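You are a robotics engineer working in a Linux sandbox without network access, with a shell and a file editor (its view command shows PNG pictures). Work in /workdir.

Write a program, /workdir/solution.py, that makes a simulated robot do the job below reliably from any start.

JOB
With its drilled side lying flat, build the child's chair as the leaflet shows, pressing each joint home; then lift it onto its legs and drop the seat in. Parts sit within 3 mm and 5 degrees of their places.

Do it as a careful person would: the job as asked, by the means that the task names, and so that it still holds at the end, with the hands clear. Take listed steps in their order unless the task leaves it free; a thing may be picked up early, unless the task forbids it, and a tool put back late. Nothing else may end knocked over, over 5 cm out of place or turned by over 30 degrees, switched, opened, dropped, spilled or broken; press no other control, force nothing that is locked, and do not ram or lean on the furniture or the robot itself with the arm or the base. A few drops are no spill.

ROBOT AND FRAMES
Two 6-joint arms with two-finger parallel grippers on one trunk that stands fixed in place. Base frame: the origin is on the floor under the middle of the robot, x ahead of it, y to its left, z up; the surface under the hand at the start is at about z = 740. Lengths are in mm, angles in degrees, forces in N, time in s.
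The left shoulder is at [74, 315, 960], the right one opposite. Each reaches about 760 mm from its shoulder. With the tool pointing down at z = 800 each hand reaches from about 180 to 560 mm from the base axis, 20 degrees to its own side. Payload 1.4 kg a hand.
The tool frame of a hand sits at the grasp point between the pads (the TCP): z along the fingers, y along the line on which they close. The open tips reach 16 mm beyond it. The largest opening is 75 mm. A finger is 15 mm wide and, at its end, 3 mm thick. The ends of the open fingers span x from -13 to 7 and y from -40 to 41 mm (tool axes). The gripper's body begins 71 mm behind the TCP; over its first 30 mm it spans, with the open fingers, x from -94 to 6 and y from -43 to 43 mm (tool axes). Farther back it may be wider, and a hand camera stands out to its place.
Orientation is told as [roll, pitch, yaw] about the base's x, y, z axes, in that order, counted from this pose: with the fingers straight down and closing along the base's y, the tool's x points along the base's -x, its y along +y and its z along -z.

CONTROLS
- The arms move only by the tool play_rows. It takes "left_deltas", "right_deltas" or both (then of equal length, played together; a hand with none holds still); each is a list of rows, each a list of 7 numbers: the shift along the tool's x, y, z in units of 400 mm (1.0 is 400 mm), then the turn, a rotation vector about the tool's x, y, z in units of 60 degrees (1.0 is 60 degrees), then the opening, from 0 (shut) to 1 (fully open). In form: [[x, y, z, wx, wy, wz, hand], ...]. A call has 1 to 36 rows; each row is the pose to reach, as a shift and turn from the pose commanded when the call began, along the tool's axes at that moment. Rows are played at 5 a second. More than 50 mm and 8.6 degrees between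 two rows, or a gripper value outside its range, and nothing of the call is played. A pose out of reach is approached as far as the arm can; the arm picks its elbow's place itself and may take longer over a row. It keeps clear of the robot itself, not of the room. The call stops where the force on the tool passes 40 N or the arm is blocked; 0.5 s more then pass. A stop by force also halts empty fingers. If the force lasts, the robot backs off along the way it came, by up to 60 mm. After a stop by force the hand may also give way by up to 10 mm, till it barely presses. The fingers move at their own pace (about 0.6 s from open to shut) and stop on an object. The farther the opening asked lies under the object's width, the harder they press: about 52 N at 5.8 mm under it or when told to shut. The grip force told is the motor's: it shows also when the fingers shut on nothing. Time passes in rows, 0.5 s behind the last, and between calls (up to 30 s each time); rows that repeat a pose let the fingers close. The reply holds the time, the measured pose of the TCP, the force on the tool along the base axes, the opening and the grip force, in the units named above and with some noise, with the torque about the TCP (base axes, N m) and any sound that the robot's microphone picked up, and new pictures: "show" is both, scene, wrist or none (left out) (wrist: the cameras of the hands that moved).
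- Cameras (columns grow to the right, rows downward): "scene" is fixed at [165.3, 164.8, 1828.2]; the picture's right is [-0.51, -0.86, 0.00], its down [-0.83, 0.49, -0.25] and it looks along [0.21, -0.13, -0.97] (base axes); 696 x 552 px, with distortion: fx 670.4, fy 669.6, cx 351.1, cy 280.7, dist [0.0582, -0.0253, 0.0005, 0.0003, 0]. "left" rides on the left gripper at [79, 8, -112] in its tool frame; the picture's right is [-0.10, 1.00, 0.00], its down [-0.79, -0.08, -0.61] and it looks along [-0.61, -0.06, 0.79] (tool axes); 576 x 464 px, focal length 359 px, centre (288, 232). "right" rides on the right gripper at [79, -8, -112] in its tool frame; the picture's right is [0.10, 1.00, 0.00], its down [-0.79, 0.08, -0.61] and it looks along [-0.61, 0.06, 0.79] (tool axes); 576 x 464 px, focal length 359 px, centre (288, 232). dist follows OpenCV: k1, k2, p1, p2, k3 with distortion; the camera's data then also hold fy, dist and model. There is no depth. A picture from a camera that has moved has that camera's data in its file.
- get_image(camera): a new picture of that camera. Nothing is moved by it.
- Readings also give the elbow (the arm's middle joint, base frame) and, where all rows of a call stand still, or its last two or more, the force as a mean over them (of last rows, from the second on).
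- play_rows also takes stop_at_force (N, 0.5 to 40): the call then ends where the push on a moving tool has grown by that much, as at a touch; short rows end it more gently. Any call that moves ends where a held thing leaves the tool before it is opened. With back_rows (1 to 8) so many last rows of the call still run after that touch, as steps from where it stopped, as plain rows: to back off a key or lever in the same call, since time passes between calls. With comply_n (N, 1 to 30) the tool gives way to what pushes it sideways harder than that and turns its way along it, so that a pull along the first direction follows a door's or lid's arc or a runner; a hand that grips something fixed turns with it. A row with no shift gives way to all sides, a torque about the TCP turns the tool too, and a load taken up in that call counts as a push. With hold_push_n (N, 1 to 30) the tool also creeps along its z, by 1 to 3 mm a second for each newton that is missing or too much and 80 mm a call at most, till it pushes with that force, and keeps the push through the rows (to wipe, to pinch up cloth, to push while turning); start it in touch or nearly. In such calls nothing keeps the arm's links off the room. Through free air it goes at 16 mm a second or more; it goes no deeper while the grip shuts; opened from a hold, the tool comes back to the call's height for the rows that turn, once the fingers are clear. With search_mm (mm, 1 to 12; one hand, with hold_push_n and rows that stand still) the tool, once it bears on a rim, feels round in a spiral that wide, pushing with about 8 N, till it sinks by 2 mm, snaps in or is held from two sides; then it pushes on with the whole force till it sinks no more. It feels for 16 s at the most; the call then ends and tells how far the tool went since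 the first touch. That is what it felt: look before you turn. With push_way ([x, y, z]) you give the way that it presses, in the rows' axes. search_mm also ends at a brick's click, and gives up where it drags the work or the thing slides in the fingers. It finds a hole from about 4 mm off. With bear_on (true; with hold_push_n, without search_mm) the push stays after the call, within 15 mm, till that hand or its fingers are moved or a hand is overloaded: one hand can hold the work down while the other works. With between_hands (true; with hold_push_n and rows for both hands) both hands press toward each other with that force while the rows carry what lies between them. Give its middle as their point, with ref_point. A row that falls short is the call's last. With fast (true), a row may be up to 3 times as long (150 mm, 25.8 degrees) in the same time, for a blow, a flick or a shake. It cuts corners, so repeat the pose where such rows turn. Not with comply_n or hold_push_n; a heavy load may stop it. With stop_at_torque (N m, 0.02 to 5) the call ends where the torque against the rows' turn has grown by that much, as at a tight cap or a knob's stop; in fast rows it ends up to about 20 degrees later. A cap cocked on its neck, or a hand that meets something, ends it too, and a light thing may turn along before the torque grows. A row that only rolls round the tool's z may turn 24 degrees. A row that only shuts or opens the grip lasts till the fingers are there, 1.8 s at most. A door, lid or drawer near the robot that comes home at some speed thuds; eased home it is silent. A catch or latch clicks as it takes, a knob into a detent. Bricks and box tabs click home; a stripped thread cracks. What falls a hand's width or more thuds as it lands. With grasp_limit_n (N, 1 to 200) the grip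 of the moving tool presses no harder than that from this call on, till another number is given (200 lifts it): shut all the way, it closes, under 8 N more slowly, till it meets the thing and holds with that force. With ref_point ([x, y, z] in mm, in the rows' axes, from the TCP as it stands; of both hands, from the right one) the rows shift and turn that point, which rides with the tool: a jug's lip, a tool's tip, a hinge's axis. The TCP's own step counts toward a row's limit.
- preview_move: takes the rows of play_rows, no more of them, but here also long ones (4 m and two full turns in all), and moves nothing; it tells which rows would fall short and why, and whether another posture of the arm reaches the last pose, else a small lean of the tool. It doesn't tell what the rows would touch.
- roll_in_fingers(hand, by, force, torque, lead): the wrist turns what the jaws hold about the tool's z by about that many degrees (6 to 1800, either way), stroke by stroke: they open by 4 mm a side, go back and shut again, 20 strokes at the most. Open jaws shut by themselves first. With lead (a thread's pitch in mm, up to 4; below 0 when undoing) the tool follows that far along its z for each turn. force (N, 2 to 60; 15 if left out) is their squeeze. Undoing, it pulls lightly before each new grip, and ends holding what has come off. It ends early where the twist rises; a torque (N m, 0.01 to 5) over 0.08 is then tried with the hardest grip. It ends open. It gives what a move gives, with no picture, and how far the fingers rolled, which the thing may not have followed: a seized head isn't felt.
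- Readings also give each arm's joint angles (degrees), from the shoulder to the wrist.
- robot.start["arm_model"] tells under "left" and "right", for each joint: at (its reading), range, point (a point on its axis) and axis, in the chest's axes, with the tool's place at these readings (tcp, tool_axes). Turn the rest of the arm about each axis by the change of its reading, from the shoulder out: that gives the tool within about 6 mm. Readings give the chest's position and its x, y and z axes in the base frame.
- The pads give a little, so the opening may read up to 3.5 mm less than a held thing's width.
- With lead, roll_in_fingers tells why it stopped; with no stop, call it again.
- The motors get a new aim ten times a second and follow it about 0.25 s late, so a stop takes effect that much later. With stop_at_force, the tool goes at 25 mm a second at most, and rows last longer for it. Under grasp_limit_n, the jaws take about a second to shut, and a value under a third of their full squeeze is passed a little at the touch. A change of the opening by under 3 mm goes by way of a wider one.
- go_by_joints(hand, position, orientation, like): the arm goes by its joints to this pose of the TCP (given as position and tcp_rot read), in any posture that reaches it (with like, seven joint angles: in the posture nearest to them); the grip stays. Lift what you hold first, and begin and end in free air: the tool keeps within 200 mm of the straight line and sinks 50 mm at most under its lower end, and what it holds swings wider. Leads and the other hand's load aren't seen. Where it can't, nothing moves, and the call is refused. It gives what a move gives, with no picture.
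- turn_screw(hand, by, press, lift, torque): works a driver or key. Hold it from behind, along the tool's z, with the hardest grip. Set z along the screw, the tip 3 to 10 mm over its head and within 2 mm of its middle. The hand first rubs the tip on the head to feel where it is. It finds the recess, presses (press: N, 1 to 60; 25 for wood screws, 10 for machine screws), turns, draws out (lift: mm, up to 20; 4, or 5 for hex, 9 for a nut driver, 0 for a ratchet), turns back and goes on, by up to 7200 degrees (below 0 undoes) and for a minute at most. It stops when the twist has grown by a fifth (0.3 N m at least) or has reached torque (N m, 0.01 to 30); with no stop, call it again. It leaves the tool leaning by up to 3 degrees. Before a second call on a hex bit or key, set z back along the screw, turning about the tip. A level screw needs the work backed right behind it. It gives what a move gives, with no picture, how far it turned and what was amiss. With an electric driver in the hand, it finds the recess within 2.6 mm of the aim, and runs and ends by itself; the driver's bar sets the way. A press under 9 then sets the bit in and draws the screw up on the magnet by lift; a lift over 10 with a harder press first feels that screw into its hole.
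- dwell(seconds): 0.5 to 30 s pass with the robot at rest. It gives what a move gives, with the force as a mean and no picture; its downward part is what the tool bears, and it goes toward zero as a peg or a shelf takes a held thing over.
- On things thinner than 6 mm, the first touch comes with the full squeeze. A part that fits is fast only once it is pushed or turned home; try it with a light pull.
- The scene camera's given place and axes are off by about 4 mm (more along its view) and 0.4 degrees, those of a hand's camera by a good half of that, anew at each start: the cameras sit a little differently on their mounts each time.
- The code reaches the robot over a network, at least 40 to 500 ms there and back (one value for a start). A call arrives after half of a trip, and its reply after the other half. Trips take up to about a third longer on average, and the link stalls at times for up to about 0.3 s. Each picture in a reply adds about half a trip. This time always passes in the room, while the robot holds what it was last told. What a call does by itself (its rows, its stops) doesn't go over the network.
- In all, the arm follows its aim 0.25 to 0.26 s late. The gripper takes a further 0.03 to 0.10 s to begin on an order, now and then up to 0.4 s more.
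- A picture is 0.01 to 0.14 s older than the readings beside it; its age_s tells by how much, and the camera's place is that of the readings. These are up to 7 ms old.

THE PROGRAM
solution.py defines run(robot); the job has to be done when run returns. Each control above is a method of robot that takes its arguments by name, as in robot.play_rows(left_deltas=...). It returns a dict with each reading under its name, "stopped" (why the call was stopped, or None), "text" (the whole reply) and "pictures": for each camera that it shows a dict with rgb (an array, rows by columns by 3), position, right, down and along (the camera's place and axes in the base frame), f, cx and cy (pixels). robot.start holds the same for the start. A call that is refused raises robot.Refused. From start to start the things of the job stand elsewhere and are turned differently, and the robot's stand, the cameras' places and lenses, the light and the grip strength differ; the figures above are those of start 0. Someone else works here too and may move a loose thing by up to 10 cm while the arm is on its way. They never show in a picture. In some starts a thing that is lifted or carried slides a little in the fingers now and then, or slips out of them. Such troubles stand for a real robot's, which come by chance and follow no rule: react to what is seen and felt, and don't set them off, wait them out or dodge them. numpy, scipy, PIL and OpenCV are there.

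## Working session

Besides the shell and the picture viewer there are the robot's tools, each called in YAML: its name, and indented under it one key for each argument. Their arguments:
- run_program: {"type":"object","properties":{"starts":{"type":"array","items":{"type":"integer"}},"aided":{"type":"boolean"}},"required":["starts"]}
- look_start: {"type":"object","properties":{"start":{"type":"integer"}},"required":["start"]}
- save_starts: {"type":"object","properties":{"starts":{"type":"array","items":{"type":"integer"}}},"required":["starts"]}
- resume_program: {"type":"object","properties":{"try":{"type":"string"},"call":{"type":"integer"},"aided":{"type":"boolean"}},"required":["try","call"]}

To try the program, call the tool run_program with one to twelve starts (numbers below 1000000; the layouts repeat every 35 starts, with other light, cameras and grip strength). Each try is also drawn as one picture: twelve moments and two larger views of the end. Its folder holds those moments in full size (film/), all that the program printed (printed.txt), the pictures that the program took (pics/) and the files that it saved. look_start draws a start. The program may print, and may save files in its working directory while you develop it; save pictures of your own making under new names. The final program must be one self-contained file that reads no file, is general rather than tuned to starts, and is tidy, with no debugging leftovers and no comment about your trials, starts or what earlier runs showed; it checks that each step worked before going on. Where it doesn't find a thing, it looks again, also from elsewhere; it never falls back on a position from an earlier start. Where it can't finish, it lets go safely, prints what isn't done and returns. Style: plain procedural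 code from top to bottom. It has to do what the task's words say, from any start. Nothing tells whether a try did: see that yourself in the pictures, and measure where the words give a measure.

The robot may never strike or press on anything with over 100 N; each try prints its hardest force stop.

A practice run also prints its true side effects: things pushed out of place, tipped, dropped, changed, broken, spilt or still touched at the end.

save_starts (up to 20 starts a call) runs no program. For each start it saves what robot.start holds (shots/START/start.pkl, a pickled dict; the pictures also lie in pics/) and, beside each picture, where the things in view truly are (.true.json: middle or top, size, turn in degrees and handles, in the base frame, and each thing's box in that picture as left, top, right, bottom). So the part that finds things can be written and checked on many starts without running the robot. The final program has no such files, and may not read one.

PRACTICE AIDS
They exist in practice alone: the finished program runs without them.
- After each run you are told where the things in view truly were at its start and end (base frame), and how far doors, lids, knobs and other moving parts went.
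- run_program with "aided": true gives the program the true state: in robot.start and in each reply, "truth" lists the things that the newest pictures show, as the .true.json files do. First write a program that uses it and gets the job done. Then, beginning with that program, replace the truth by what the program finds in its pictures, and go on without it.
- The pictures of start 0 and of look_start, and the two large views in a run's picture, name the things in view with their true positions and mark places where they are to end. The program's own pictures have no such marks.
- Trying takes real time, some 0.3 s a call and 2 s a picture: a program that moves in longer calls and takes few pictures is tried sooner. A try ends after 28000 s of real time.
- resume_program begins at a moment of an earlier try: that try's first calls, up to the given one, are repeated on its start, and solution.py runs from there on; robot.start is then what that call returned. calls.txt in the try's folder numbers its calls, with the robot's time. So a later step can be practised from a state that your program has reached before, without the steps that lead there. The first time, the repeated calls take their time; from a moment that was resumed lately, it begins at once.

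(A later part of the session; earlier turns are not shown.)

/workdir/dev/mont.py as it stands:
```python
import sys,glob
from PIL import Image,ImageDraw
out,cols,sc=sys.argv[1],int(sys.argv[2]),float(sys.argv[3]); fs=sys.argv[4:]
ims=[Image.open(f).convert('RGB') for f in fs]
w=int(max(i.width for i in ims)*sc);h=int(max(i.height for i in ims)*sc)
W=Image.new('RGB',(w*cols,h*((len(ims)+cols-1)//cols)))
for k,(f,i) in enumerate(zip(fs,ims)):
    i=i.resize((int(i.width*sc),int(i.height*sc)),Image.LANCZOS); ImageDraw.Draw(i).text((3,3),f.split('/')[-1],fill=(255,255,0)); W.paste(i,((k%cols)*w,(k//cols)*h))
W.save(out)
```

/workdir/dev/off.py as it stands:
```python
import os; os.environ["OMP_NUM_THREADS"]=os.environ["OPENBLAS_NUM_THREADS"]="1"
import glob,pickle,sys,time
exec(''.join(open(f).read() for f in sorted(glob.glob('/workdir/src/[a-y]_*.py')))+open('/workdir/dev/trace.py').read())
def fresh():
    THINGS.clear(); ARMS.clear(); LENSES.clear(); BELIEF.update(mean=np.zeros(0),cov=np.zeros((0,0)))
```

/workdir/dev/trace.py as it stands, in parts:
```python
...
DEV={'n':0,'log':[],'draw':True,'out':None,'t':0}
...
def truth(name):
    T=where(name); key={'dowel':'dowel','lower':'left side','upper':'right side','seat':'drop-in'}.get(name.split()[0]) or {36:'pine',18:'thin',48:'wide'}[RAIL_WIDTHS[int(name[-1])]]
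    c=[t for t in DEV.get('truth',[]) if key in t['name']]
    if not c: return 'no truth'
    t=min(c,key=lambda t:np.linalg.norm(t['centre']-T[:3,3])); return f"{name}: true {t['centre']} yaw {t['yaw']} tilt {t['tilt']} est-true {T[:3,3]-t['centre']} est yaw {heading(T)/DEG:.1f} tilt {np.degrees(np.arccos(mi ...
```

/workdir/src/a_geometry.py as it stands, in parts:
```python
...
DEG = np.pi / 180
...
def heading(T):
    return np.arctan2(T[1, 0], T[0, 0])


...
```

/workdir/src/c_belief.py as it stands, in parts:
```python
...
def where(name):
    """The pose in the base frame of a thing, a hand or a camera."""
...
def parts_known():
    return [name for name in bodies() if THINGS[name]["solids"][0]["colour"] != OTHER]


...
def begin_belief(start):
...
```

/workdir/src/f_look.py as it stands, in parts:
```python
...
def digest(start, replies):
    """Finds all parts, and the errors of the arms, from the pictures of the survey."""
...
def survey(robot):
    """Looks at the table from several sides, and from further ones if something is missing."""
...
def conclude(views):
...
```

run_program:
  starts: [0,21,27,31]
  aided: true

```text
start 0: the program ran to its end; ended at 34 s after 8 calls; force stops 0; side effects: none; picture: runs/010_start0/film.png
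truly, at the start (base frame, mm): left side frame middle [422.0, 3.0, 749.0], turned -87.0 degrees; chair dowel middle [449.0, 378.0, 765.0], turned -90.0 degrees; chair dowel middle [449.0, 346.0, 765.0], turned -90.0 degrees; chair dowel middle [449.0, 314.0, 765.0], turned -90.0 degrees; chair dowel middle [449.0, 282.0, 765.0], turned -90.0 degrees; chair dowel middle [494.0, 378.0, 765.0], turned -90.0 degrees; chair dowel middle [494.0, 346.0, 765.0], turned -90.0 degrees; chair dowel middle [494.0, 314.0, 765.0], turned -90.0 degrees; chair dowel middle [494.0, 282.0, 765.0], turned -90.0 degrees; chair dowel middle [539.0, 378.0, 765.0], turned -90.0 degrees; chair dowel middle [539.0, 346.0, 765.0], turned -90.0 degrees; chair dowel middle [539.0, 314.0, 765.0], turned -90.0 degrees; chair dowel middle [539.0, 282.0, 765.0], turned -90.0 degrees; drop-in seat middle [575.0, -280.0, 797.0], turned -90.0 degrees; pine seat rail middle [303.0, -159.0, 758.0], turned -93.0 degrees; pine seat rail middle [302.0, -206.0, 758.0], turned -87.0 degrees
truly, at the end (base frame, mm): left side frame middle [422.0, 3.0, 749.0], turned -87.0 degrees; chair dowel middle [449.0, 378.0, 765.0], turned -90.0 degrees; chair dowel middle [449.0, 346.0, 765.0], turned -90.0 degrees; chair dowel middle [449.0, 314.0, 765.0], turned -90.0 degrees; chair dowel middle [449.0, 282.0, 765.0], turned -90.0 degrees; chair dowel middle [494.0, 378.0, 765.0], turned -90.0 degrees; chair dowel middle [494.0, 346.0, 765.0], turned -90.0 degrees; chair dowel middle [494.0, 314.0, 765.0], turned -90.0 degrees; chair dowel middle [494.0, 282.0, 765.0], turned -90.0 degrees; chair dowel middle [539.0, 378.0, 765.0], turned -90.0 degrees; chair dowel middle [539.0, 346.0, 765.0], turned -90.0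 degrees; chair dowel middle [539.0, 314.0, 765.0], turned -90.0 degrees; chair dowel middle [539.0, 282.0, 765.0], turned -90.0 degrees; drop-in seat middle [575.0, -280.0, 797.0], turned -90.0 degrees; pine seat rail middle [303.0, -159.0, 758.0], turned -93.0 degrees; pine seat rail middle [302.0, -206.0, 758.0], turned -87.0 degrees
                             ~~~~~^^^
  File "solution.py", line 1199, in truth
    T=where(name); key={'dowel':'dowel','lower':'left side','upper':'right side','seat':'drop-in'}.get(name.split()[0]) or {36:'pine',18:'thin',48:'wide'}[RAIL_WIDTHS[int(name[-1])]]
                                                                                                                                                                       ~~~^^^^^^^^^^
ValueError: invalid literal for int() with base 10: 'y'

start 21: the program ran to its end; ended at 35 s after 8 calls; force stops 0; side effects: none; picture: runs/010_start21/film.png
truly, at the start (base frame, mm): left side frame middle [405.0, 70.0, 749.0], turned -89.0 degrees; chair dowel middle [449.0, 428.0, 765.0], turned -90.0 degrees; chair dowel middle [449.0, 396.0, 765.0], turned -90.0 degrees; chair dowel middle [449.0, 364.0, 765.0], turned -90.0 degrees; chair dowel middle [449.0, 332.0, 765.0], turned -90.0 degrees; chair dowel middle [494.0, 428.0, 765.0], turned -90.0 degrees; chair dowel middle [494.0, 396.0, 765.0], turned -90.0 degrees; chair dowel middle [494.0, 364.0, 765.0], turned -90.0 degrees; chair dowel middle [494.0, 332.0, 765.0], turned -90.0 degrees; chair dowel middle [539.0, 428.0, 765.0], turned -90.0 degrees; chair dowel middle [539.0, 396.0, 765.0], turned -90.0 degrees; chair dowel middle [539.0, 364.0, 765.0], turned -90.0 degrees; chair dowel middle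 [539.0, 332.0, 765.0], turned -90.0 degrees; drop-in seat middle [575.0, -230.0, 797.0], turned -90.0 degrees; pine seat rail middle [313.0, -76.0, 758.0], turned -90.0 degrees; pine seat rail middle [276.0, -145.0, 758.0], turned -91.0 degrees
truly, at the end (base frame, mm): left side frame middle [405.0, 70.0, 749.0], turned -89.0 degrees; chair dowel middle [449.0, 428.0, 765.0], turned -90.0 degrees; chair dowel middle [449.0, 396.0, 765.0], turned -90.0 degrees; chair dowel middle [449.0, 364.0, 765.0], turned -90.0 degrees; chair dowel middle [449.0, 332.0, 765.0], turned -90.0 degrees; chair dowel middle [494.0, 428.0, 765.0], turned -90.0 degrees; chair dowel middle [494.0, 396.0, 765.0], turned -90.0 degrees; chair dowel middle [494.0, 364.0, 765.0], turned -90.0 degrees; chair dowel middle [494.0, 332.0, 765.0], turned -90.0 degrees; chair dowel middle [539.0, 428.0, 765.0], turned -90.0 degrees; chair dowel middle [539.0, 396.0, 765.0], turned -90.0 degrees; chair dowel middle [539.0, 364.0, 765.0], turned -90.0 degrees; chair dowel middle [539.0, 332.0, 765.0], turned -90.0 degrees; drop-in seat middle [575.0, -230.0, 797.0], turned -90.0 degrees; pine seat rail middle [313.0, -76.0, 758.0], turned -90.0 degrees; pine seat rail middle [276.0, -145.0, 758.0], turned -91.0 degrees
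                             ~~~~~^^^
  File "solution.py", line 1199, in truth
    T=where(name); key={'dowel':'dowel','lower':'left side','upper':'right side','seat':'drop-in'}.get(name.split()[0]) or {36:'pine',18:'thin',48:'wide'}[RAIL_WIDTHS[int(name[-1])]]
                                                                                                                                                                       ~~~^^^^^^^^^^
ValueError: invalid literal for int() with base 10: 'y'

start 27: the program ran to its end; ended at 34 s after 8 calls; force stops 0; side effects: none; picture: runs/010_start27/film.png
truly, at the start (base frame, mm): left side frame middle [420.0, -55.0, 749.0], turned -93.0 degrees; chair dowel middle [449.0, 328.0, 765.0], turned -90.0 degrees; chair dowel middle [449.0, 296.0, 765.0], turned -90.0 degrees; chair dowel middle [449.0, 264.0, 765.0], turned -90.0 degrees; chair dowel middle [449.0, 232.0, 765.0], turned -90.0 degrees; chair dowel middle [494.0, 328.0, 765.0], turned -90.0 degrees; chair dowel middle [494.0, 296.0, 765.0], turned -90.0 degrees; chair dowel middle [494.0, 264.0, 765.0], turned -90.0 degrees; chair dowel middle [494.0, 232.0, 765.0], turned -90.0 degrees; chair dowel middle [539.0, 328.0, 765.0], turned -90.0 degrees; chair dowel middle [539.0, 296.0, 765.0], turned -90.0 degrees; chair dowel middle [539.0, 264.0, 765.0], turned -90.0 degrees; chair dowel middle [539.0, 232.0, 765.0], turned -90.0 degrees; drop-in seat middle [575.0, -330.0, 797.0], turned -90.0 degrees; pine seat rail middle [319.0, -204.0, 758.0], turned -89.0 degrees; pine seat rail middle [309.0, -252.0, 758.0], turned -87.0 degrees
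truly, at the end (base frame, mm): left side frame middle [420.0, -55.0, 749.0], turned -93.0 degrees; chair dowel middle [449.0, 328.0, 765.0], turned -90.0 degrees; chair dowel middle [449.0, 296.0, 765.0], turned -90.0 degrees; chair dowel middle [449.0, 264.0, 765.0], turned -90.0 degrees; chair dowel middle [449.0, 232.0, 765.0], turned -90.0 degrees; chair dowel middle [494.0, 328.0, 765.0], turned -90.0 degrees; chair dowel middle [494.0, 296.0, 765.0], turned -90.0 degrees; chair dowel middle [494.0, 264.0, 765.0], turned -90.0 degrees; chair dowel middle [494.0, 232.0, 765.0], turned -90.0 degrees; chair dowel middle [539.0, 328.0, 765.0], turned -90.0 degrees; chair dowel middle [539.0, 296.0, 765.0], turned -90.0 degrees; chair dowel middle [539.0, 264.0, 765.0], turned -90.0 degrees; chair dowel middle [539.0, 232.0, 765.0], turned -90.0 degrees; drop-in seat middle [575.0, -330.0, 797.0], turned -90.0 degrees; thin stretcher middle [280.0, -345.0, 749.0], turned -88.0 degrees; wide back rail middle [323.0, -406.0, 764.0], turned -94.0 degrees
                             ~~~~~^^^
  File "solution.py", line 1199, in truth
    T=where(name); key={'dowel':'dowel','lower':'left side','upper':'right side','seat':'drop-in'}.get(name.split()[0]) or {36:'pine',18:'thin',48:'wide'}[RAIL_WIDTHS[int(name[-1])]]
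                                                                                                                                                                       ~~~^^^^^^^^^^
ValueError: invalid literal for int() with base 10: 'y'

start 31: the program ran to its end; ended at 33 s after 8 calls; force stops 0; side effects: none; picture: runs/010_start31/film.png
truly, at the start (base frame, mm): left side frame middle [494.0, -159.0, 749.0], turned -89.0 degrees; chair dowel middle [549.0, 228.0, 765.0], turned -90.0 degrees; chair dowel middle [549.0, 196.0, 765.0], turned -90.0 degrees; chair dowel middle [549.0, 164.0, 765.0], turned -90.0 degrees; chair dowel middle [549.0, 132.0, 765.0], turned -90.0 degrees; chair dowel middle [594.0, 228.0, 765.0], turned -90.0 degrees; chair dowel middle [594.0, 196.0, 765.0], turned -90.0 degrees; chair dowel middle [594.0, 164.0, 765.0], turned -90.0 degrees; chair dowel middle [594.0, 132.0, 765.0], turned -90.0 degrees; chair dowel middle [639.0, 228.0, 765.0], turned -90.0 degrees; chair dowel middle [639.0, 196.0, 765.0], turned -90.0 degrees; chair dowel middle [639.0, 164.0, 765.0], turned -90.0 degrees; chair dowel middle [639.0, 132.0, 765.0], turned -90.0 degrees; drop-in seat middle [675.0, -430.0, 797.0], turned -90.0 degrees; pine seat rail middle [418.0, -310.0, 758.0], turned -85.0 degrees; pine seat rail middle [414.0, -353.0, 758.0], turned -90.0 degrees
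truly, at the end (base frame, mm): left side frame middle [494.0, -159.0, 749.0], turned -89.0 degrees; chair dowel middle [549.0, 228.0, 765.0], turned -90.0 degrees; chair dowel middle [549.0, 196.0, 765.0], turned -90.0 degrees; chair dowel middle [549.0, 164.0, 765.0], turned -90.0 degrees; chair dowel middle [549.0, 132.0, 765.0], turned -90.0 degrees; chair dowel middle [594.0, 228.0, 765.0], turned -90.0 degrees; chair dowel middle [594.0, 196.0, 765.0], turned -90.0 degrees; chair dowel middle [594.0, 164.0, 765.0], turned -90.0 degrees; chair dowel middle [594.0, 132.0, 765.0], turned -90.0 degrees; chair dowel middle [639.0, 228.0, 765.0], turned -90.0 degrees; chair dowel middle [639.0, 196.0, 765.0], turned -90.0 degrees; chair dowel middle [639.0, 164.0, 765.0], turned -90.0 degrees; chair dowel middle [639.0, 132.0, 765.0], turned -90.0 degrees; drop-in seat middle [675.0, -430.0, 797.0], turned -90.0 degrees; pine seat rail middle [418.0, -310.0, 758.0], turned -85.0 degrees; pine seat rail middle [414.0, -353.0, 758.0], turned -90.0 degrees
                             ~~~~~^^^
  File "solution.py", line 1199, in truth
    T=where(name); key={'dowel':'dowel','lower':'left side','upper':'right side','seat':'drop-in'}.get(name.split()[0]) or {36:'pine',18:'thin',48:'wide'}[RAIL_WIDTHS[int(name[-1])]]
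                                                                                                                                                                       ~~~^^^^^^^^^^
ValueError: invalid literal for int() with base 10: 'y'
```

```bash
cd /workdir; for s in 0 21 27 31; do grep -v "cand\|view [0-9]* [a-z]* [0-9]* $" runs/010_start$s/notes.txt | cut -c1-330 | sed 's/est yaw.*//'; done
```

```text
[34s c8] plugs 0.96 0.0
[34s c8] tray [np.float64(0.6287280610864862), np.float64(0.26777688480434203)]
[34s c8] edge 148.0 [(858, -620), (858, -550), (858, -480), (858, -410), (858, -340), (858, -270), (858, -200), (858, -130), (656, -60), (654, 10), (652, 80), (650, 150), (648, 220), (646, 290), (646, 360), (858, 430)]
[34s c8] [ 575.39 -281.53  809.01] 0 seat: true [575.0, -280.0, 797.0] yaw -90.0 tilt 0 est-true [ 0.39 -1.53 12.01] 
[34s c8] [421.35   1.39 748.98] 3 lower: true [422.0, 3.0, 749.0] yaw -87.0 tilt 0 est-true [-0.65 -1.61 -0.02] 
[34s c8] [375.28 260.78 749.01] 0 no truth
[34s c8] Traceback (most recent call last):
  File "solution.py", line 1212, in run
    try: main(Logged(robot))
         ~~~~^^^^^^^^^^^^^^^
  File "solution.py", line 1206, in main
    if 'dowel' not in n or n=='dowel 0': note(where(n)[:3,3],round(heading(where(n))/DEG),truth(n))
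                                                                                          ~~~~~^^^
  File "solution.py", line 1199, in truth
    T=where(name); key={'dowel':'dowel','lower':'left side','upper':'right side','seat':'drop-in'}.get(name.split()[0]) or {36:'pine',18:'thin',48:'wide'}[RAIL_WIDTHS[int(name[-1])]]
                                                                                                                                                                       ~~~^^^^^^^^^^
ValueError: invalid literal for int() with base 10: 'y'

[34s c8] wall 126.11 cpu 39.72
[34s c8] CHECKPOINT end
[34s c8]   view 1 scene 3 seat:0.44
[34s c8]   view 3 left 3 seat:0.33
[34s c8]   view 4 right 3 seat:0.50
[34s c8]   view 5 left 3 seat:0.54
[34s c8]   view 6 left 2 seat:0.38
[34s c8]   view 9 right 2 seat:0.22
[34s c8]   view 10 right 2 seat:0.35
[34s c8]   view 11 right 3 seat:0.21
[34s c8]   view 12 left 3 seat:0.36
[34s c8]   view 13 right 1 seat:0.00
[34s c8]   view 14 right 1 seat:0.43
[34s c8] plugs 0.87 0.0
[34s c8] tray [np.float64(0.607285767932962), np.float64(0.2934569122344207)]
[34s c8] edge 132.0 [(836, -550), (836, -480), (836, -410), (838, -340), (840, -270), (840, -200), (646, -130), (646, -60), (646, 10), (648, 80), (648, 150), (648, 220), (650, 290), (858, 360), (858, 430)]
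[34s c8] [ 581.89 -233.79  809.02] -91 seat: true [575.0, -230.0, 797.0] yaw -90.0 tilt 0 est-true [ 6.89 -3.79 12.02] 
[34s c8] [400.72  53.19 748.98] 0 lower: true [405.0, 70.0, 749.0] yaw -89.0 tilt 0 est-true [ -4.28 -16.81  -0.02] 
[34s c8] [400.3  300.58 749.  ] -1 no truth
[34s c8] Traceback (most recent call last):
  File "solution.py", line 1212, in run
    try: main(Logged(robot))
         ~~~~^^^^^^^^^^^^^^^
  File "solution.py", line 1206, in main
    if 'dowel' not in n or n=='dowel 0': note(where(n)[:3,3],round(heading(where(n))/DEG),truth(n))
                                                                                          ~~~~~^^^
  File "solution.py", line 1199, in truth
    T=where(name); key={'dowel':'dowel','lower':'left side','upper':'right side','seat':'drop-in'}.get(name.split()[0]) or {36:'pine',18:'thin',48:'wide'}[RAIL_WIDTHS[int(name[-1])]]
                                                                                                                                                                       ~~~^^^^^^^^^^
ValueError: invalid literal for int() with base 10: 'y'

[34s c8] wall 130.68 cpu 41.75
[34s c8] CHECKPOINT end
[34s c8]   view 1 scene 3 seat:0.20
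[34s c8]   view 2 right 3 seat:0.26
[34s c8]   view 3 left 3 seat:0.31
[34s c8]   view 4 left 3 seat:0.48
[34s c8]   view 5 left 3 seat:0.25
[34s c8]   view 7 right 3 seat:0.23
[34s c8]   view 8 right 3 seat:0.22 lower:0.59 upper:0.61
[34s c8]   view 10 right 3 seat:0.58
[34s c8]   view 12 right 2 seat:0.29
[34s c8]   view 13 left 3 seat:0.45
[34s c8]   view 14 right 1 seat:0.20
[34s c8] plugs 0.95 0.03
[34s c8] tray [np.float64(0.6129837057666525), np.float64(0.3156928920025189)]
[34s c8] edge 148.0 [(858, -620), (858, -550), (858, -480), (858, -410), (858, -340), (858, -270), (662, -200), (650, -130), (650, -60), (650, 10), (656, 80), (650, 150), (650, 220), (858, 290), (858, 360)]
[34s c8] [ 559.75 -318.61  809.  ] 91 seat: true [575.0, -330.0, 797.0] yaw -90.0 tilt 0 est-true [-15.25  11.39  12.  ] 
[34s c8] [419.48 -60.   749.01] -3 lower: true [420.0, -55.0, 749.0] yaw -93.0 tilt 0 est-true [-0.52 -5.    0.01] 
[34s c8] [412.14 198.27 749.  ] -1 no truth
[34s c8] Traceback (most recent call last):
  File "solution.py", line 1212, in run
    try: main(Logged(robot))
         ~~~~^^^^^^^^^^^^^^^
  File "solution.py", line 1206, in main
    if 'dowel' not in n or n=='dowel 0': note(where(n)[:3,3],round(heading(where(n))/DEG),truth(n))
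                                                                                          ~~~~~^^^
  File "solution.py", line 1199, in truth
    T=where(name); key={'dowel':'dowel','lower':'left side','upper':'right side','seat':'drop-in'}.get(name.split()[0]) or {36:'pine',18:'thin',48:'wide'}[RAIL_WIDTHS[int(name[-1])]]
                                                                                                                                                                       ~~~^^^^^^^^^^
ValueError: invalid literal for int() with base 10: 'y'

[34s c8] wall 123.99 cpu 40.71
[34s c8] CHECKPOINT end
[33s c8] plugs 0.0 0.94
[33s c8] tray [np.float64(0.5995039151366771), np.float64(0.3344864597669618)]
[33s c8] edge 242.0 [(858, -760), (858, -690), (858, -620), (858, -550), (858, -480), (858, -410), (806, -340), (744, -270), (744, -200), (746, -130), (748, -60), (750, 10), (750, 80), (858, 150), (858, 220), (858, 290)]
[33s c8] [ 676.97 -431.7   809.  ] 0 seat: true [675.0, -430.0, 797.0] yaw -90.0 tilt 0 est-true [ 1.97 -1.7  12.  ] 
[33s c8] [ 496.86 -159.71  749.02] 1 lower: true [494.0, -159.0, 749.0] yaw -89.0 tilt 0 est-true [ 2.86 -0.71  0.02] 
[33s c8] [473.82  91.78 748.98] -2 no truth
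[33s c8] Traceback (most recent call last):
  File "solution.py", line 1212, in run
    try: main(Logged(robot))
         ~~~~^^^^^^^^^^^^^^^
  File "solution.py", line 1206, in main
    if 'dowel' not in n or n=='dowel 0': note(where(n)[:3,3],round(heading(where(n))/DEG),truth(n))
                                                                                          ~~~~~^^^
  File "solution.py", line 1199, in truth
    T=where(name); key={'dowel':'dowel','lower':'left side','upper':'right side','seat':'drop-in'}.get(name.split()[0]) or {36:'pine',18:'thin',48:'wide'}[RAIL_WIDTHS[int(name[-1])]]
                                                                                                                                                                       ~~~^^^^^^^^^^
ValueError: invalid literal for int() with base 10: 'y'

[33s c8] wall 123.43 cpu 39.15
[33s c8] CHECKPOINT end
```

```bash
cd /workdir; grep "cand seat" runs/010_start{0,21,27}/notes.txt; cat > dev/t4.py <<'E'
exec(open('/workdir/dev/off.py').read())
os.makedirs('/tmp/t4',exist_ok=True); os.chdir('/tmp/t4')
for s in sys.argv[1:]:
    fresh(); t0=time.time(); start,out=pickle.load(open(f'/workdir/runs/{s}/survey.pkl','rb')); DEV['truth']=sum([r.get('truth',[]) for r in out],[])
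    begin_belief(start); conclude(digest(start,out)); print(s,time.time()-t0)
    for n in parts_known():
        if 'dowel' not in n or n=='dowel 0': print('  ',where(n)[:2,3],round(heading(where(n))/DEG),truth(n)[:85])
E
sed -i "s/'seat':'drop-in'}/'seat':'drop-in','tray':'zzz'}/" dev/trace.py; python3 dev/mont.py v/m.png 2 0.8 runs/010_start{21,27}/v001*
```

```text
runs/010_start0/notes.txt:[34s c8]     cand seat [ 579.68 -280.78  809.  ] 0.38 1.17 18822.22 0.99
runs/010_start0/notes.txt:[34s c8]     cand seat [ 580.69 -279.8   809.  ] 99.3 1.2 14270.39 0.76
runs/010_start0/notes.txt:[34s c8]     cand seat [ 578.98 -286.21  809.  ] -85.79 1.2 13981.68 0.74
runs/010_start0/notes.txt:[34s c8]     cand seat [ 580.22 -290.44  809.  ] -84.03 1.2 14001.69 0.74
runs/010_start21/notes.txt:[34s c8]     cand seat [ 571.94 -247.62  809.  ] 90.03 1.16 6624.75 0.75
runs/010_start21/notes.txt:[34s c8]     cand seat [ 572.42 -250.56  809.  ] 92.99 1.17 6666.48 0.76
runs/010_start21/notes.txt:[34s c8]     cand seat [ 568.36 -255.58  809.  ] -87.04 1.23 6652.1 0.75
runs/010_start21/notes.txt:[34s c8]     cand seat [ 572.82 -248.01  809.  ] -92.92 1.23 6653.67 0.76
runs/010_start27/notes.txt:[34s c8]     cand seat [ 566.12 -332.88  809.  ] 95.4 1.17 4228.4 0.77
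runs/010_start27/notes.txt:[34s c8]     cand seat [ 564.85 -327.13  809.  ] 88.48 1.19 4212.54 0.77
runs/010_start27/notes.txt:[34s c8]     cand seat [ 569.4  -342.53  809.  ] -91.32 1.2 4109.38 0.76
runs/010_start27/notes.txt:[34s c8]     cand seat [ 567.63 -327.8   809.  ] -90.92 1.21 4154.27 0.75
```

View /workdir/v/m.png

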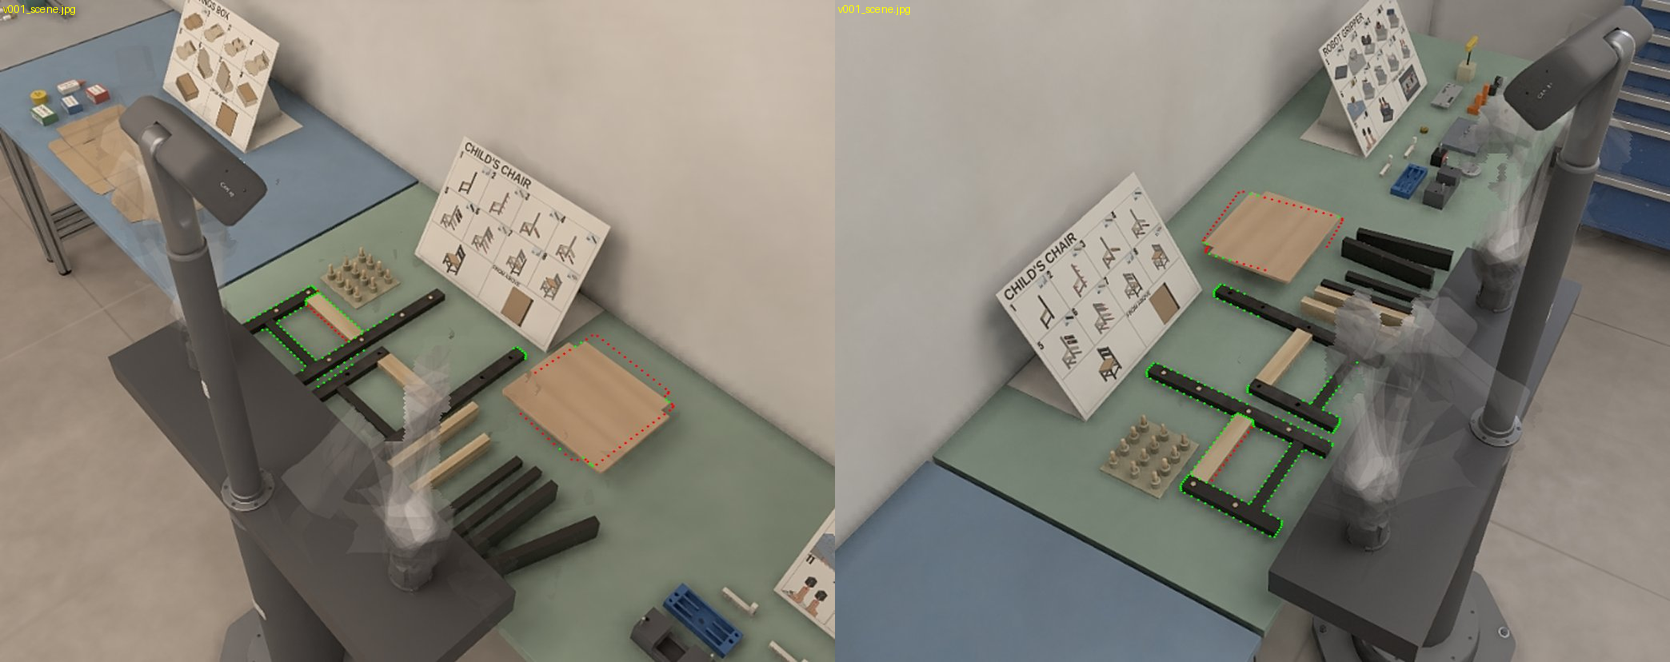

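```bash
cd /workdir; ls; wc -l src/*.py dev/*.py; cat src/a_geometry.py src/b_arm.py
```

```text
__pycache__
dev
pics
runs
shots
solution.py
src
start0
v
   132 src/a_geometry.py
    96 src/b_arm.py
   169 src/c_belief.py
   261 src/d_vision.py
   121 src/d_zfind.py
   203 src/e_motion.py
   173 src/f_look.py
    18 dev/c1.py
    16 dev/dims.py
    57 dev/e1.py
    35 dev/e2.py
    33 dev/e3.py
    39 dev/e4.py
    23 dev/e5.py
    12 dev/e6.py
     5 dev/e7.py
    28 dev/eb.py
    50 dev/f1.py
    42 dev/f2.py
    29 dev/f2b.py
    39 dev/f3.py
    38 dev/f4.py
    23 dev/g1.py
    15 dev/h1.py
    16 dev/k0.py
    69 dev/kin.py
     9 dev/l1.py
    27 dev/l2.py
     9 dev/mont.py
     5 dev/off.py
    19 dev/r1.py
    20 dev/r2.py
    26 dev/t1.py
    25 dev/t2.py
    34 dev/t3.py
     7 dev/t4.py
    46 dev/trace.py
   111 dev/vis0.py
  2080 total
"""Builds the child's chair on its side, stands it on its legs and drops the seat in.

One Kalman filter holds the places of all parts and the errors of the arms and cameras. It is
fed by matching the parts' outlines with the edges in the pictures. Lengths are mm, angles rad.
"""
import itertools

import cv2
import numpy as np
from scipy.spatial import ConvexHull
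from scipy.spatial.transform import Rotation

DEG = np.pi / 180
TABLE = 740.0
UP = np.array([0.0, 0.0, 1.0])
RANDOM = np.random.default_rng(0)


class Mishap(Exception):
    """A step did not work out."""


# ---------------------------------------------------------------- geometry


def rot(axis, angle):
    c, s = np.cos(angle), np.sin(angle)
    if axis == 0:
        return np.array([[1, 0, 0], [0, c, -s], [0, s, c]])
    if axis == 1:
        return np.array([[c, 0, s], [0, 1, 0], [-s, 0, c]])
    return np.array([[c, -s, 0], [s, c, 0], [0, 0, 1]])


def pose(R, p=(0, 0, 0)):
    T = np.eye(4)
    T[:3, :3], T[:3, 3] = R, p
    return T


def shift(x, y, z):
    T = np.eye(4)
    T[:3, 3] = x, y, z
    return T


def inv(T):
    return pose(T[:3, :3].T, -T[:3, :3].T @ T[:3, 3])


def apply(T, points):
    return np.asarray(points, float) @ T[:3, :3].T + T[:3, 3]


def twist(v):
    """The pose that a shift v[:3] and a rotation vector v[3:] make."""
    return pose(cv2.Rodrigues(np.array(v[3:], float))[0], v[:3])


def untwist(T):
    return np.r_[T[:3, 3], Rotation.from_matrix(T[:3, :3]).as_rotvec()]


def adjoint(T):
    """Carries a small motion from the frame T into the frame that T is given in."""
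    x, y, z = T[:3, 3]
    A = np.zeros((6, 6))
    A[:3, :3] = A[3:, 3:] = T[:3, :3]
    A[:3, 3:] = np.array([[0, -z, y], [z, 0, -x], [-y, x, 0]]) @ T[:3, :3]
    return A


def apart(A, B):
    """Distance and angle between two poses."""
    v = untwist(inv(A) @ B)
    return np.linalg.norm(v[:3]), np.linalg.norm(v[3:])


def heading(T):
    return np.arctan2(T[1, 0], T[0, 0])


def wrapped(angle, period=2 * np.pi):
    return (angle + period / 2) % period - period / 2


# ---------------------------------------------------------------- shapes

MAT, DARK, PALE, CARD, OTHER = range(5)


def solid(corners, colour):
    """A convex body: its faces, its edges and points strung along these."""
    corners = np.array(corners, float)
    planes = np.unique(ConvexHull(corners).equations.round(5) + 0.0, axis=0)
    on = np.abs(corners @ planes[:, :3].T + planes[:, 3]) < 0.03
    edges, points = [], []
    for a, b in itertools.combinations(range(len(planes)), 2):
        ends = np.flatnonzero(on[:, a] & on[:, b])
        if len(ends) == 2:
            p, q = corners[ends]
            edges.append((*ends, a, b))
            points.append(np.linspace(p, q, min(int(np.linalg.norm(q - p) / 7), 60) + 2))
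    middle = corners.mean(0)
    return {"corners": corners, "planes": planes, "edges": np.array(edges), "colour": colour,
            "points": np.unique(np.vstack(points), axis=0), "middle": middle,
            "radius": np.linalg.norm(corners - middle, axis=1).max()}


def box(x, y, z, colour=OTHER):
    """Each extent is a pair of limits or half a width."""
    return solid(list(itertools.product(*[e if np.ndim(e) else (-e, e) for e in (x, y, z)])), colour)


def turned(profile, colour, x=0, y=0):
    """A round body from (radius, height) pairs."""
    return solid([(x + r * np.cos(a), y + r * np.sin(a), z)
                  for r, z in profile for a in np.arange(12) * np.pi / 6], colour)


# A side frame: x from the feet to the top of the back, y towards the chair's front.
FRAME = [box(200, (-110, -82.1), 9, DARK), box((-200, -10), (82.1, 110), 9, DARK),
         box((-46.1, -10.1), 82.1, (-7, 8.1), PALE), box((-154.8, -135.2), 82.1, (-7.8, 7.2), DARK)]
HOLES = np.array([(-28, 96), (-28, -96), (-115, 96), (-115, -96), (85, -96), (168, -96)], float)
RAIL_WIDTHS = (36, 36, 18, 18, 48, 48)
RAILS = {w: [box(w / 2, 9, 110, PALE if w == 36 else DARK)] for w in RAIL_WIDTHS}
DOWEL = [turned([(3, -20), (4.05, -18.5), (4.05, 18.5), (3, 20)], PALE)]
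SOCKETS = np.array(list(itertools.product((-45, 0, 45), (-48, -16, 16, 48))), float)
TRAY = [box(65, 68, (3.5, 4.8), CARD)] + [turned([(9, 4), (9, 21)], CARD, x, y) for x, y in SOCKETS]
# The seat: x towards the chair's back, the origin in the middle of its top.
SEAT = [box((-112, 83.5), 128, (-9, 0), PALE), box((83.5, 112), 108, (-9, 0), PALE)]

# ---------------------------------------------------------------- the arms

SIDE = {"left": 1, "right": -1}
PARTNER = {"left": "right", "right": "left"}
AXES = (2, 1, 1, 1, 0, 2)
LOW = np.array([-148, -88, 22, -88, -88, -118]) * DEG
HIGH = np.array([148, 118, 175, 88, 88, 118]) * DEG
STIFFNESS = np.array([80, 80, 80, 10, 10, 10]) * 1000.0
TCP = np.array([44, 0, 166.3])
MASSES = ((1, 1.3, (0, 0, 132)), (2, 0.9, (-55, 0, 122)), (3, 0.45, (-30, 0, 55)),
          (4, 0.35, (0, 0, 10)), (5, 0.6, (10, 0, 75)))
LINKS = {1: [box(36, 36, (0, 230)), box(45, 48, (215, 305))],
         2: [box((-95, -25), 36, (-30, 280))],
         3: [box((-72, 32), 34, (-32, 42)), box((-102, 32), 32, (42, 106))],
         6: [box((-76, -12), 32, (-196, -101)), box((-94, 6), 48, (-101, -69)), box((-16, 80), 14, (-132, -114)),
             box((70, 104), 24, (-138, -104))]}
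FINGERS = {s: [solid([(x, s * y, z) for x, z, thick in ((7, 16, 2.5), (-4, 16, 2.5), (7, -15, 7.5), (-30, -15, 7.5))
                      for y in (0, thick)], OTHER),
               solid([(x, s * y, z) for x, z, thick in ((7, -15, 7.5), (-30, -15, 7.5), (7, -53, 24), (-66, -53, 24),
                                                        (7, -69, 24), (-80, -69, 24)) for y in (0, thick)], OTHER)]
           for s in (-1, 1)}
FINGERS[-1].append(box((-10, 8), (0, 38), (-76, -63)))
TRUNK = [box((-80, 160), 425, (825, 872)), box((-90, -10), 40, (872, 1700))]


def shoulder(hand):
    return np.array([60.0, 300 * SIDE[hand], 960])


def chain(hand, q):
    """The frames of the six links and of the tool."""
    frames = [pose(rot(2, q[0]), shoulder(hand))]
    for k, offset in enumerate(((20, 0, 0), (0, 0, 264), (-60, 0, 245), (0, 0, 74), (0, 0, 0)), 1):
        frames.append(frames[-1] @ pose(rot(AXES[k], q[k]), offset))
    return frames + [frames[-1] @ shift(*TCP)]


def forward(hand, q):
    return chain(hand, q)[6]


def inverse(hand, T):
    """Joint angles for a tool pose; a pose too far away gives a stretched elbow."""
    w = T[:3, 3] - T[:3, :3] @ TCP - shoulder(hand)
    swing = np.arctan2(w[1], w[0])
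    M = rot(2, -swing) @ T[:3, :3]
    pitch = np.arctan2(M[0, 2], M[2, 2]) % (2 * np.pi)
    r, h = np.hypot(w[0], w[1]) - 20 - 74 * np.sin(pitch), w[2] - 74 * np.cos(pitch)
    fore = np.hypot(60, 245)
    bend = np.arccos(np.clip((r * r + h * h - 264 ** 2 - fore ** 2) / (2 * 264 * fore), -1, 1))
    upper = np.arctan2(r, h) - np.arctan2(fore * np.sin(bend), 264 + fore * np.cos(bend))
    elbow = bend + np.arctan2(60, 245)
    return np.array([swing, upper, elbow, pitch - upper - elbow,
                     -np.arcsin(np.clip(M[1, 2], -1, 1)), np.arctan2(M[1, 0], M[1, 1])])


def leeway(q):
    """How far the joint nearest to its end is from it."""
    return min((q - LOW).min(), (HIGH - q).min())


def screws(frames):
    """The small motion about the base's origin that each joint makes, as columns."""
    axes = np.array([T[:3, a] for T, a in zip(frames, AXES)])
    return np.vstack([np.cross([T[:3, 3] for T in frames[:6]], axes).T, axes.T])


def torques(frames, point, force):
    return screws(frames).T @ np.r_[force, np.cross(point, force)]


def error_terms(hand, q, slack):
    """The true joint angles are the readings plus these terms times an arm's unknowns:
    offset, sag, backlash, scale error and a remainder that changes from move to move."""
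    frames = chain(hand, q)
    weight = sum(torques(frames, apply(frames[k], p), -UP * kg * 0.00981) * (np.arange(6) <= k)
                 for k, kg, p in MASSES)
    return np.hstack([np.diag(d) for d in (np.ones(6), weight, np.clip(slack + weight / 0.05, -1, 1), q, np.ones(6))])


def camera_mount(hand):
    s = SIDE[hand]
    axes = [[-0.0975 * s, 0.9952, 0], [-0.7869, -0.0771 * s, -0.6123], [-0.6094, -0.0597 * s, 0.7906]]
    return pose(Rotation.from_matrix(np.transpose(axes)).as_matrix(), (79.1, 7.8 * s, -111.5))


def tool_pose(point, yaw, lean, roll=0.0):
    """Lean 0 points the fingers down, a quarter turn points them level along yaw."""
    return pose(rot(2, yaw) @ rot(1, np.pi - lean) @ rot(2, roll), point)


def bearing(hand, point):
    d = point - shoulder(hand)
    return np.arctan2(d[1], d[0])
```

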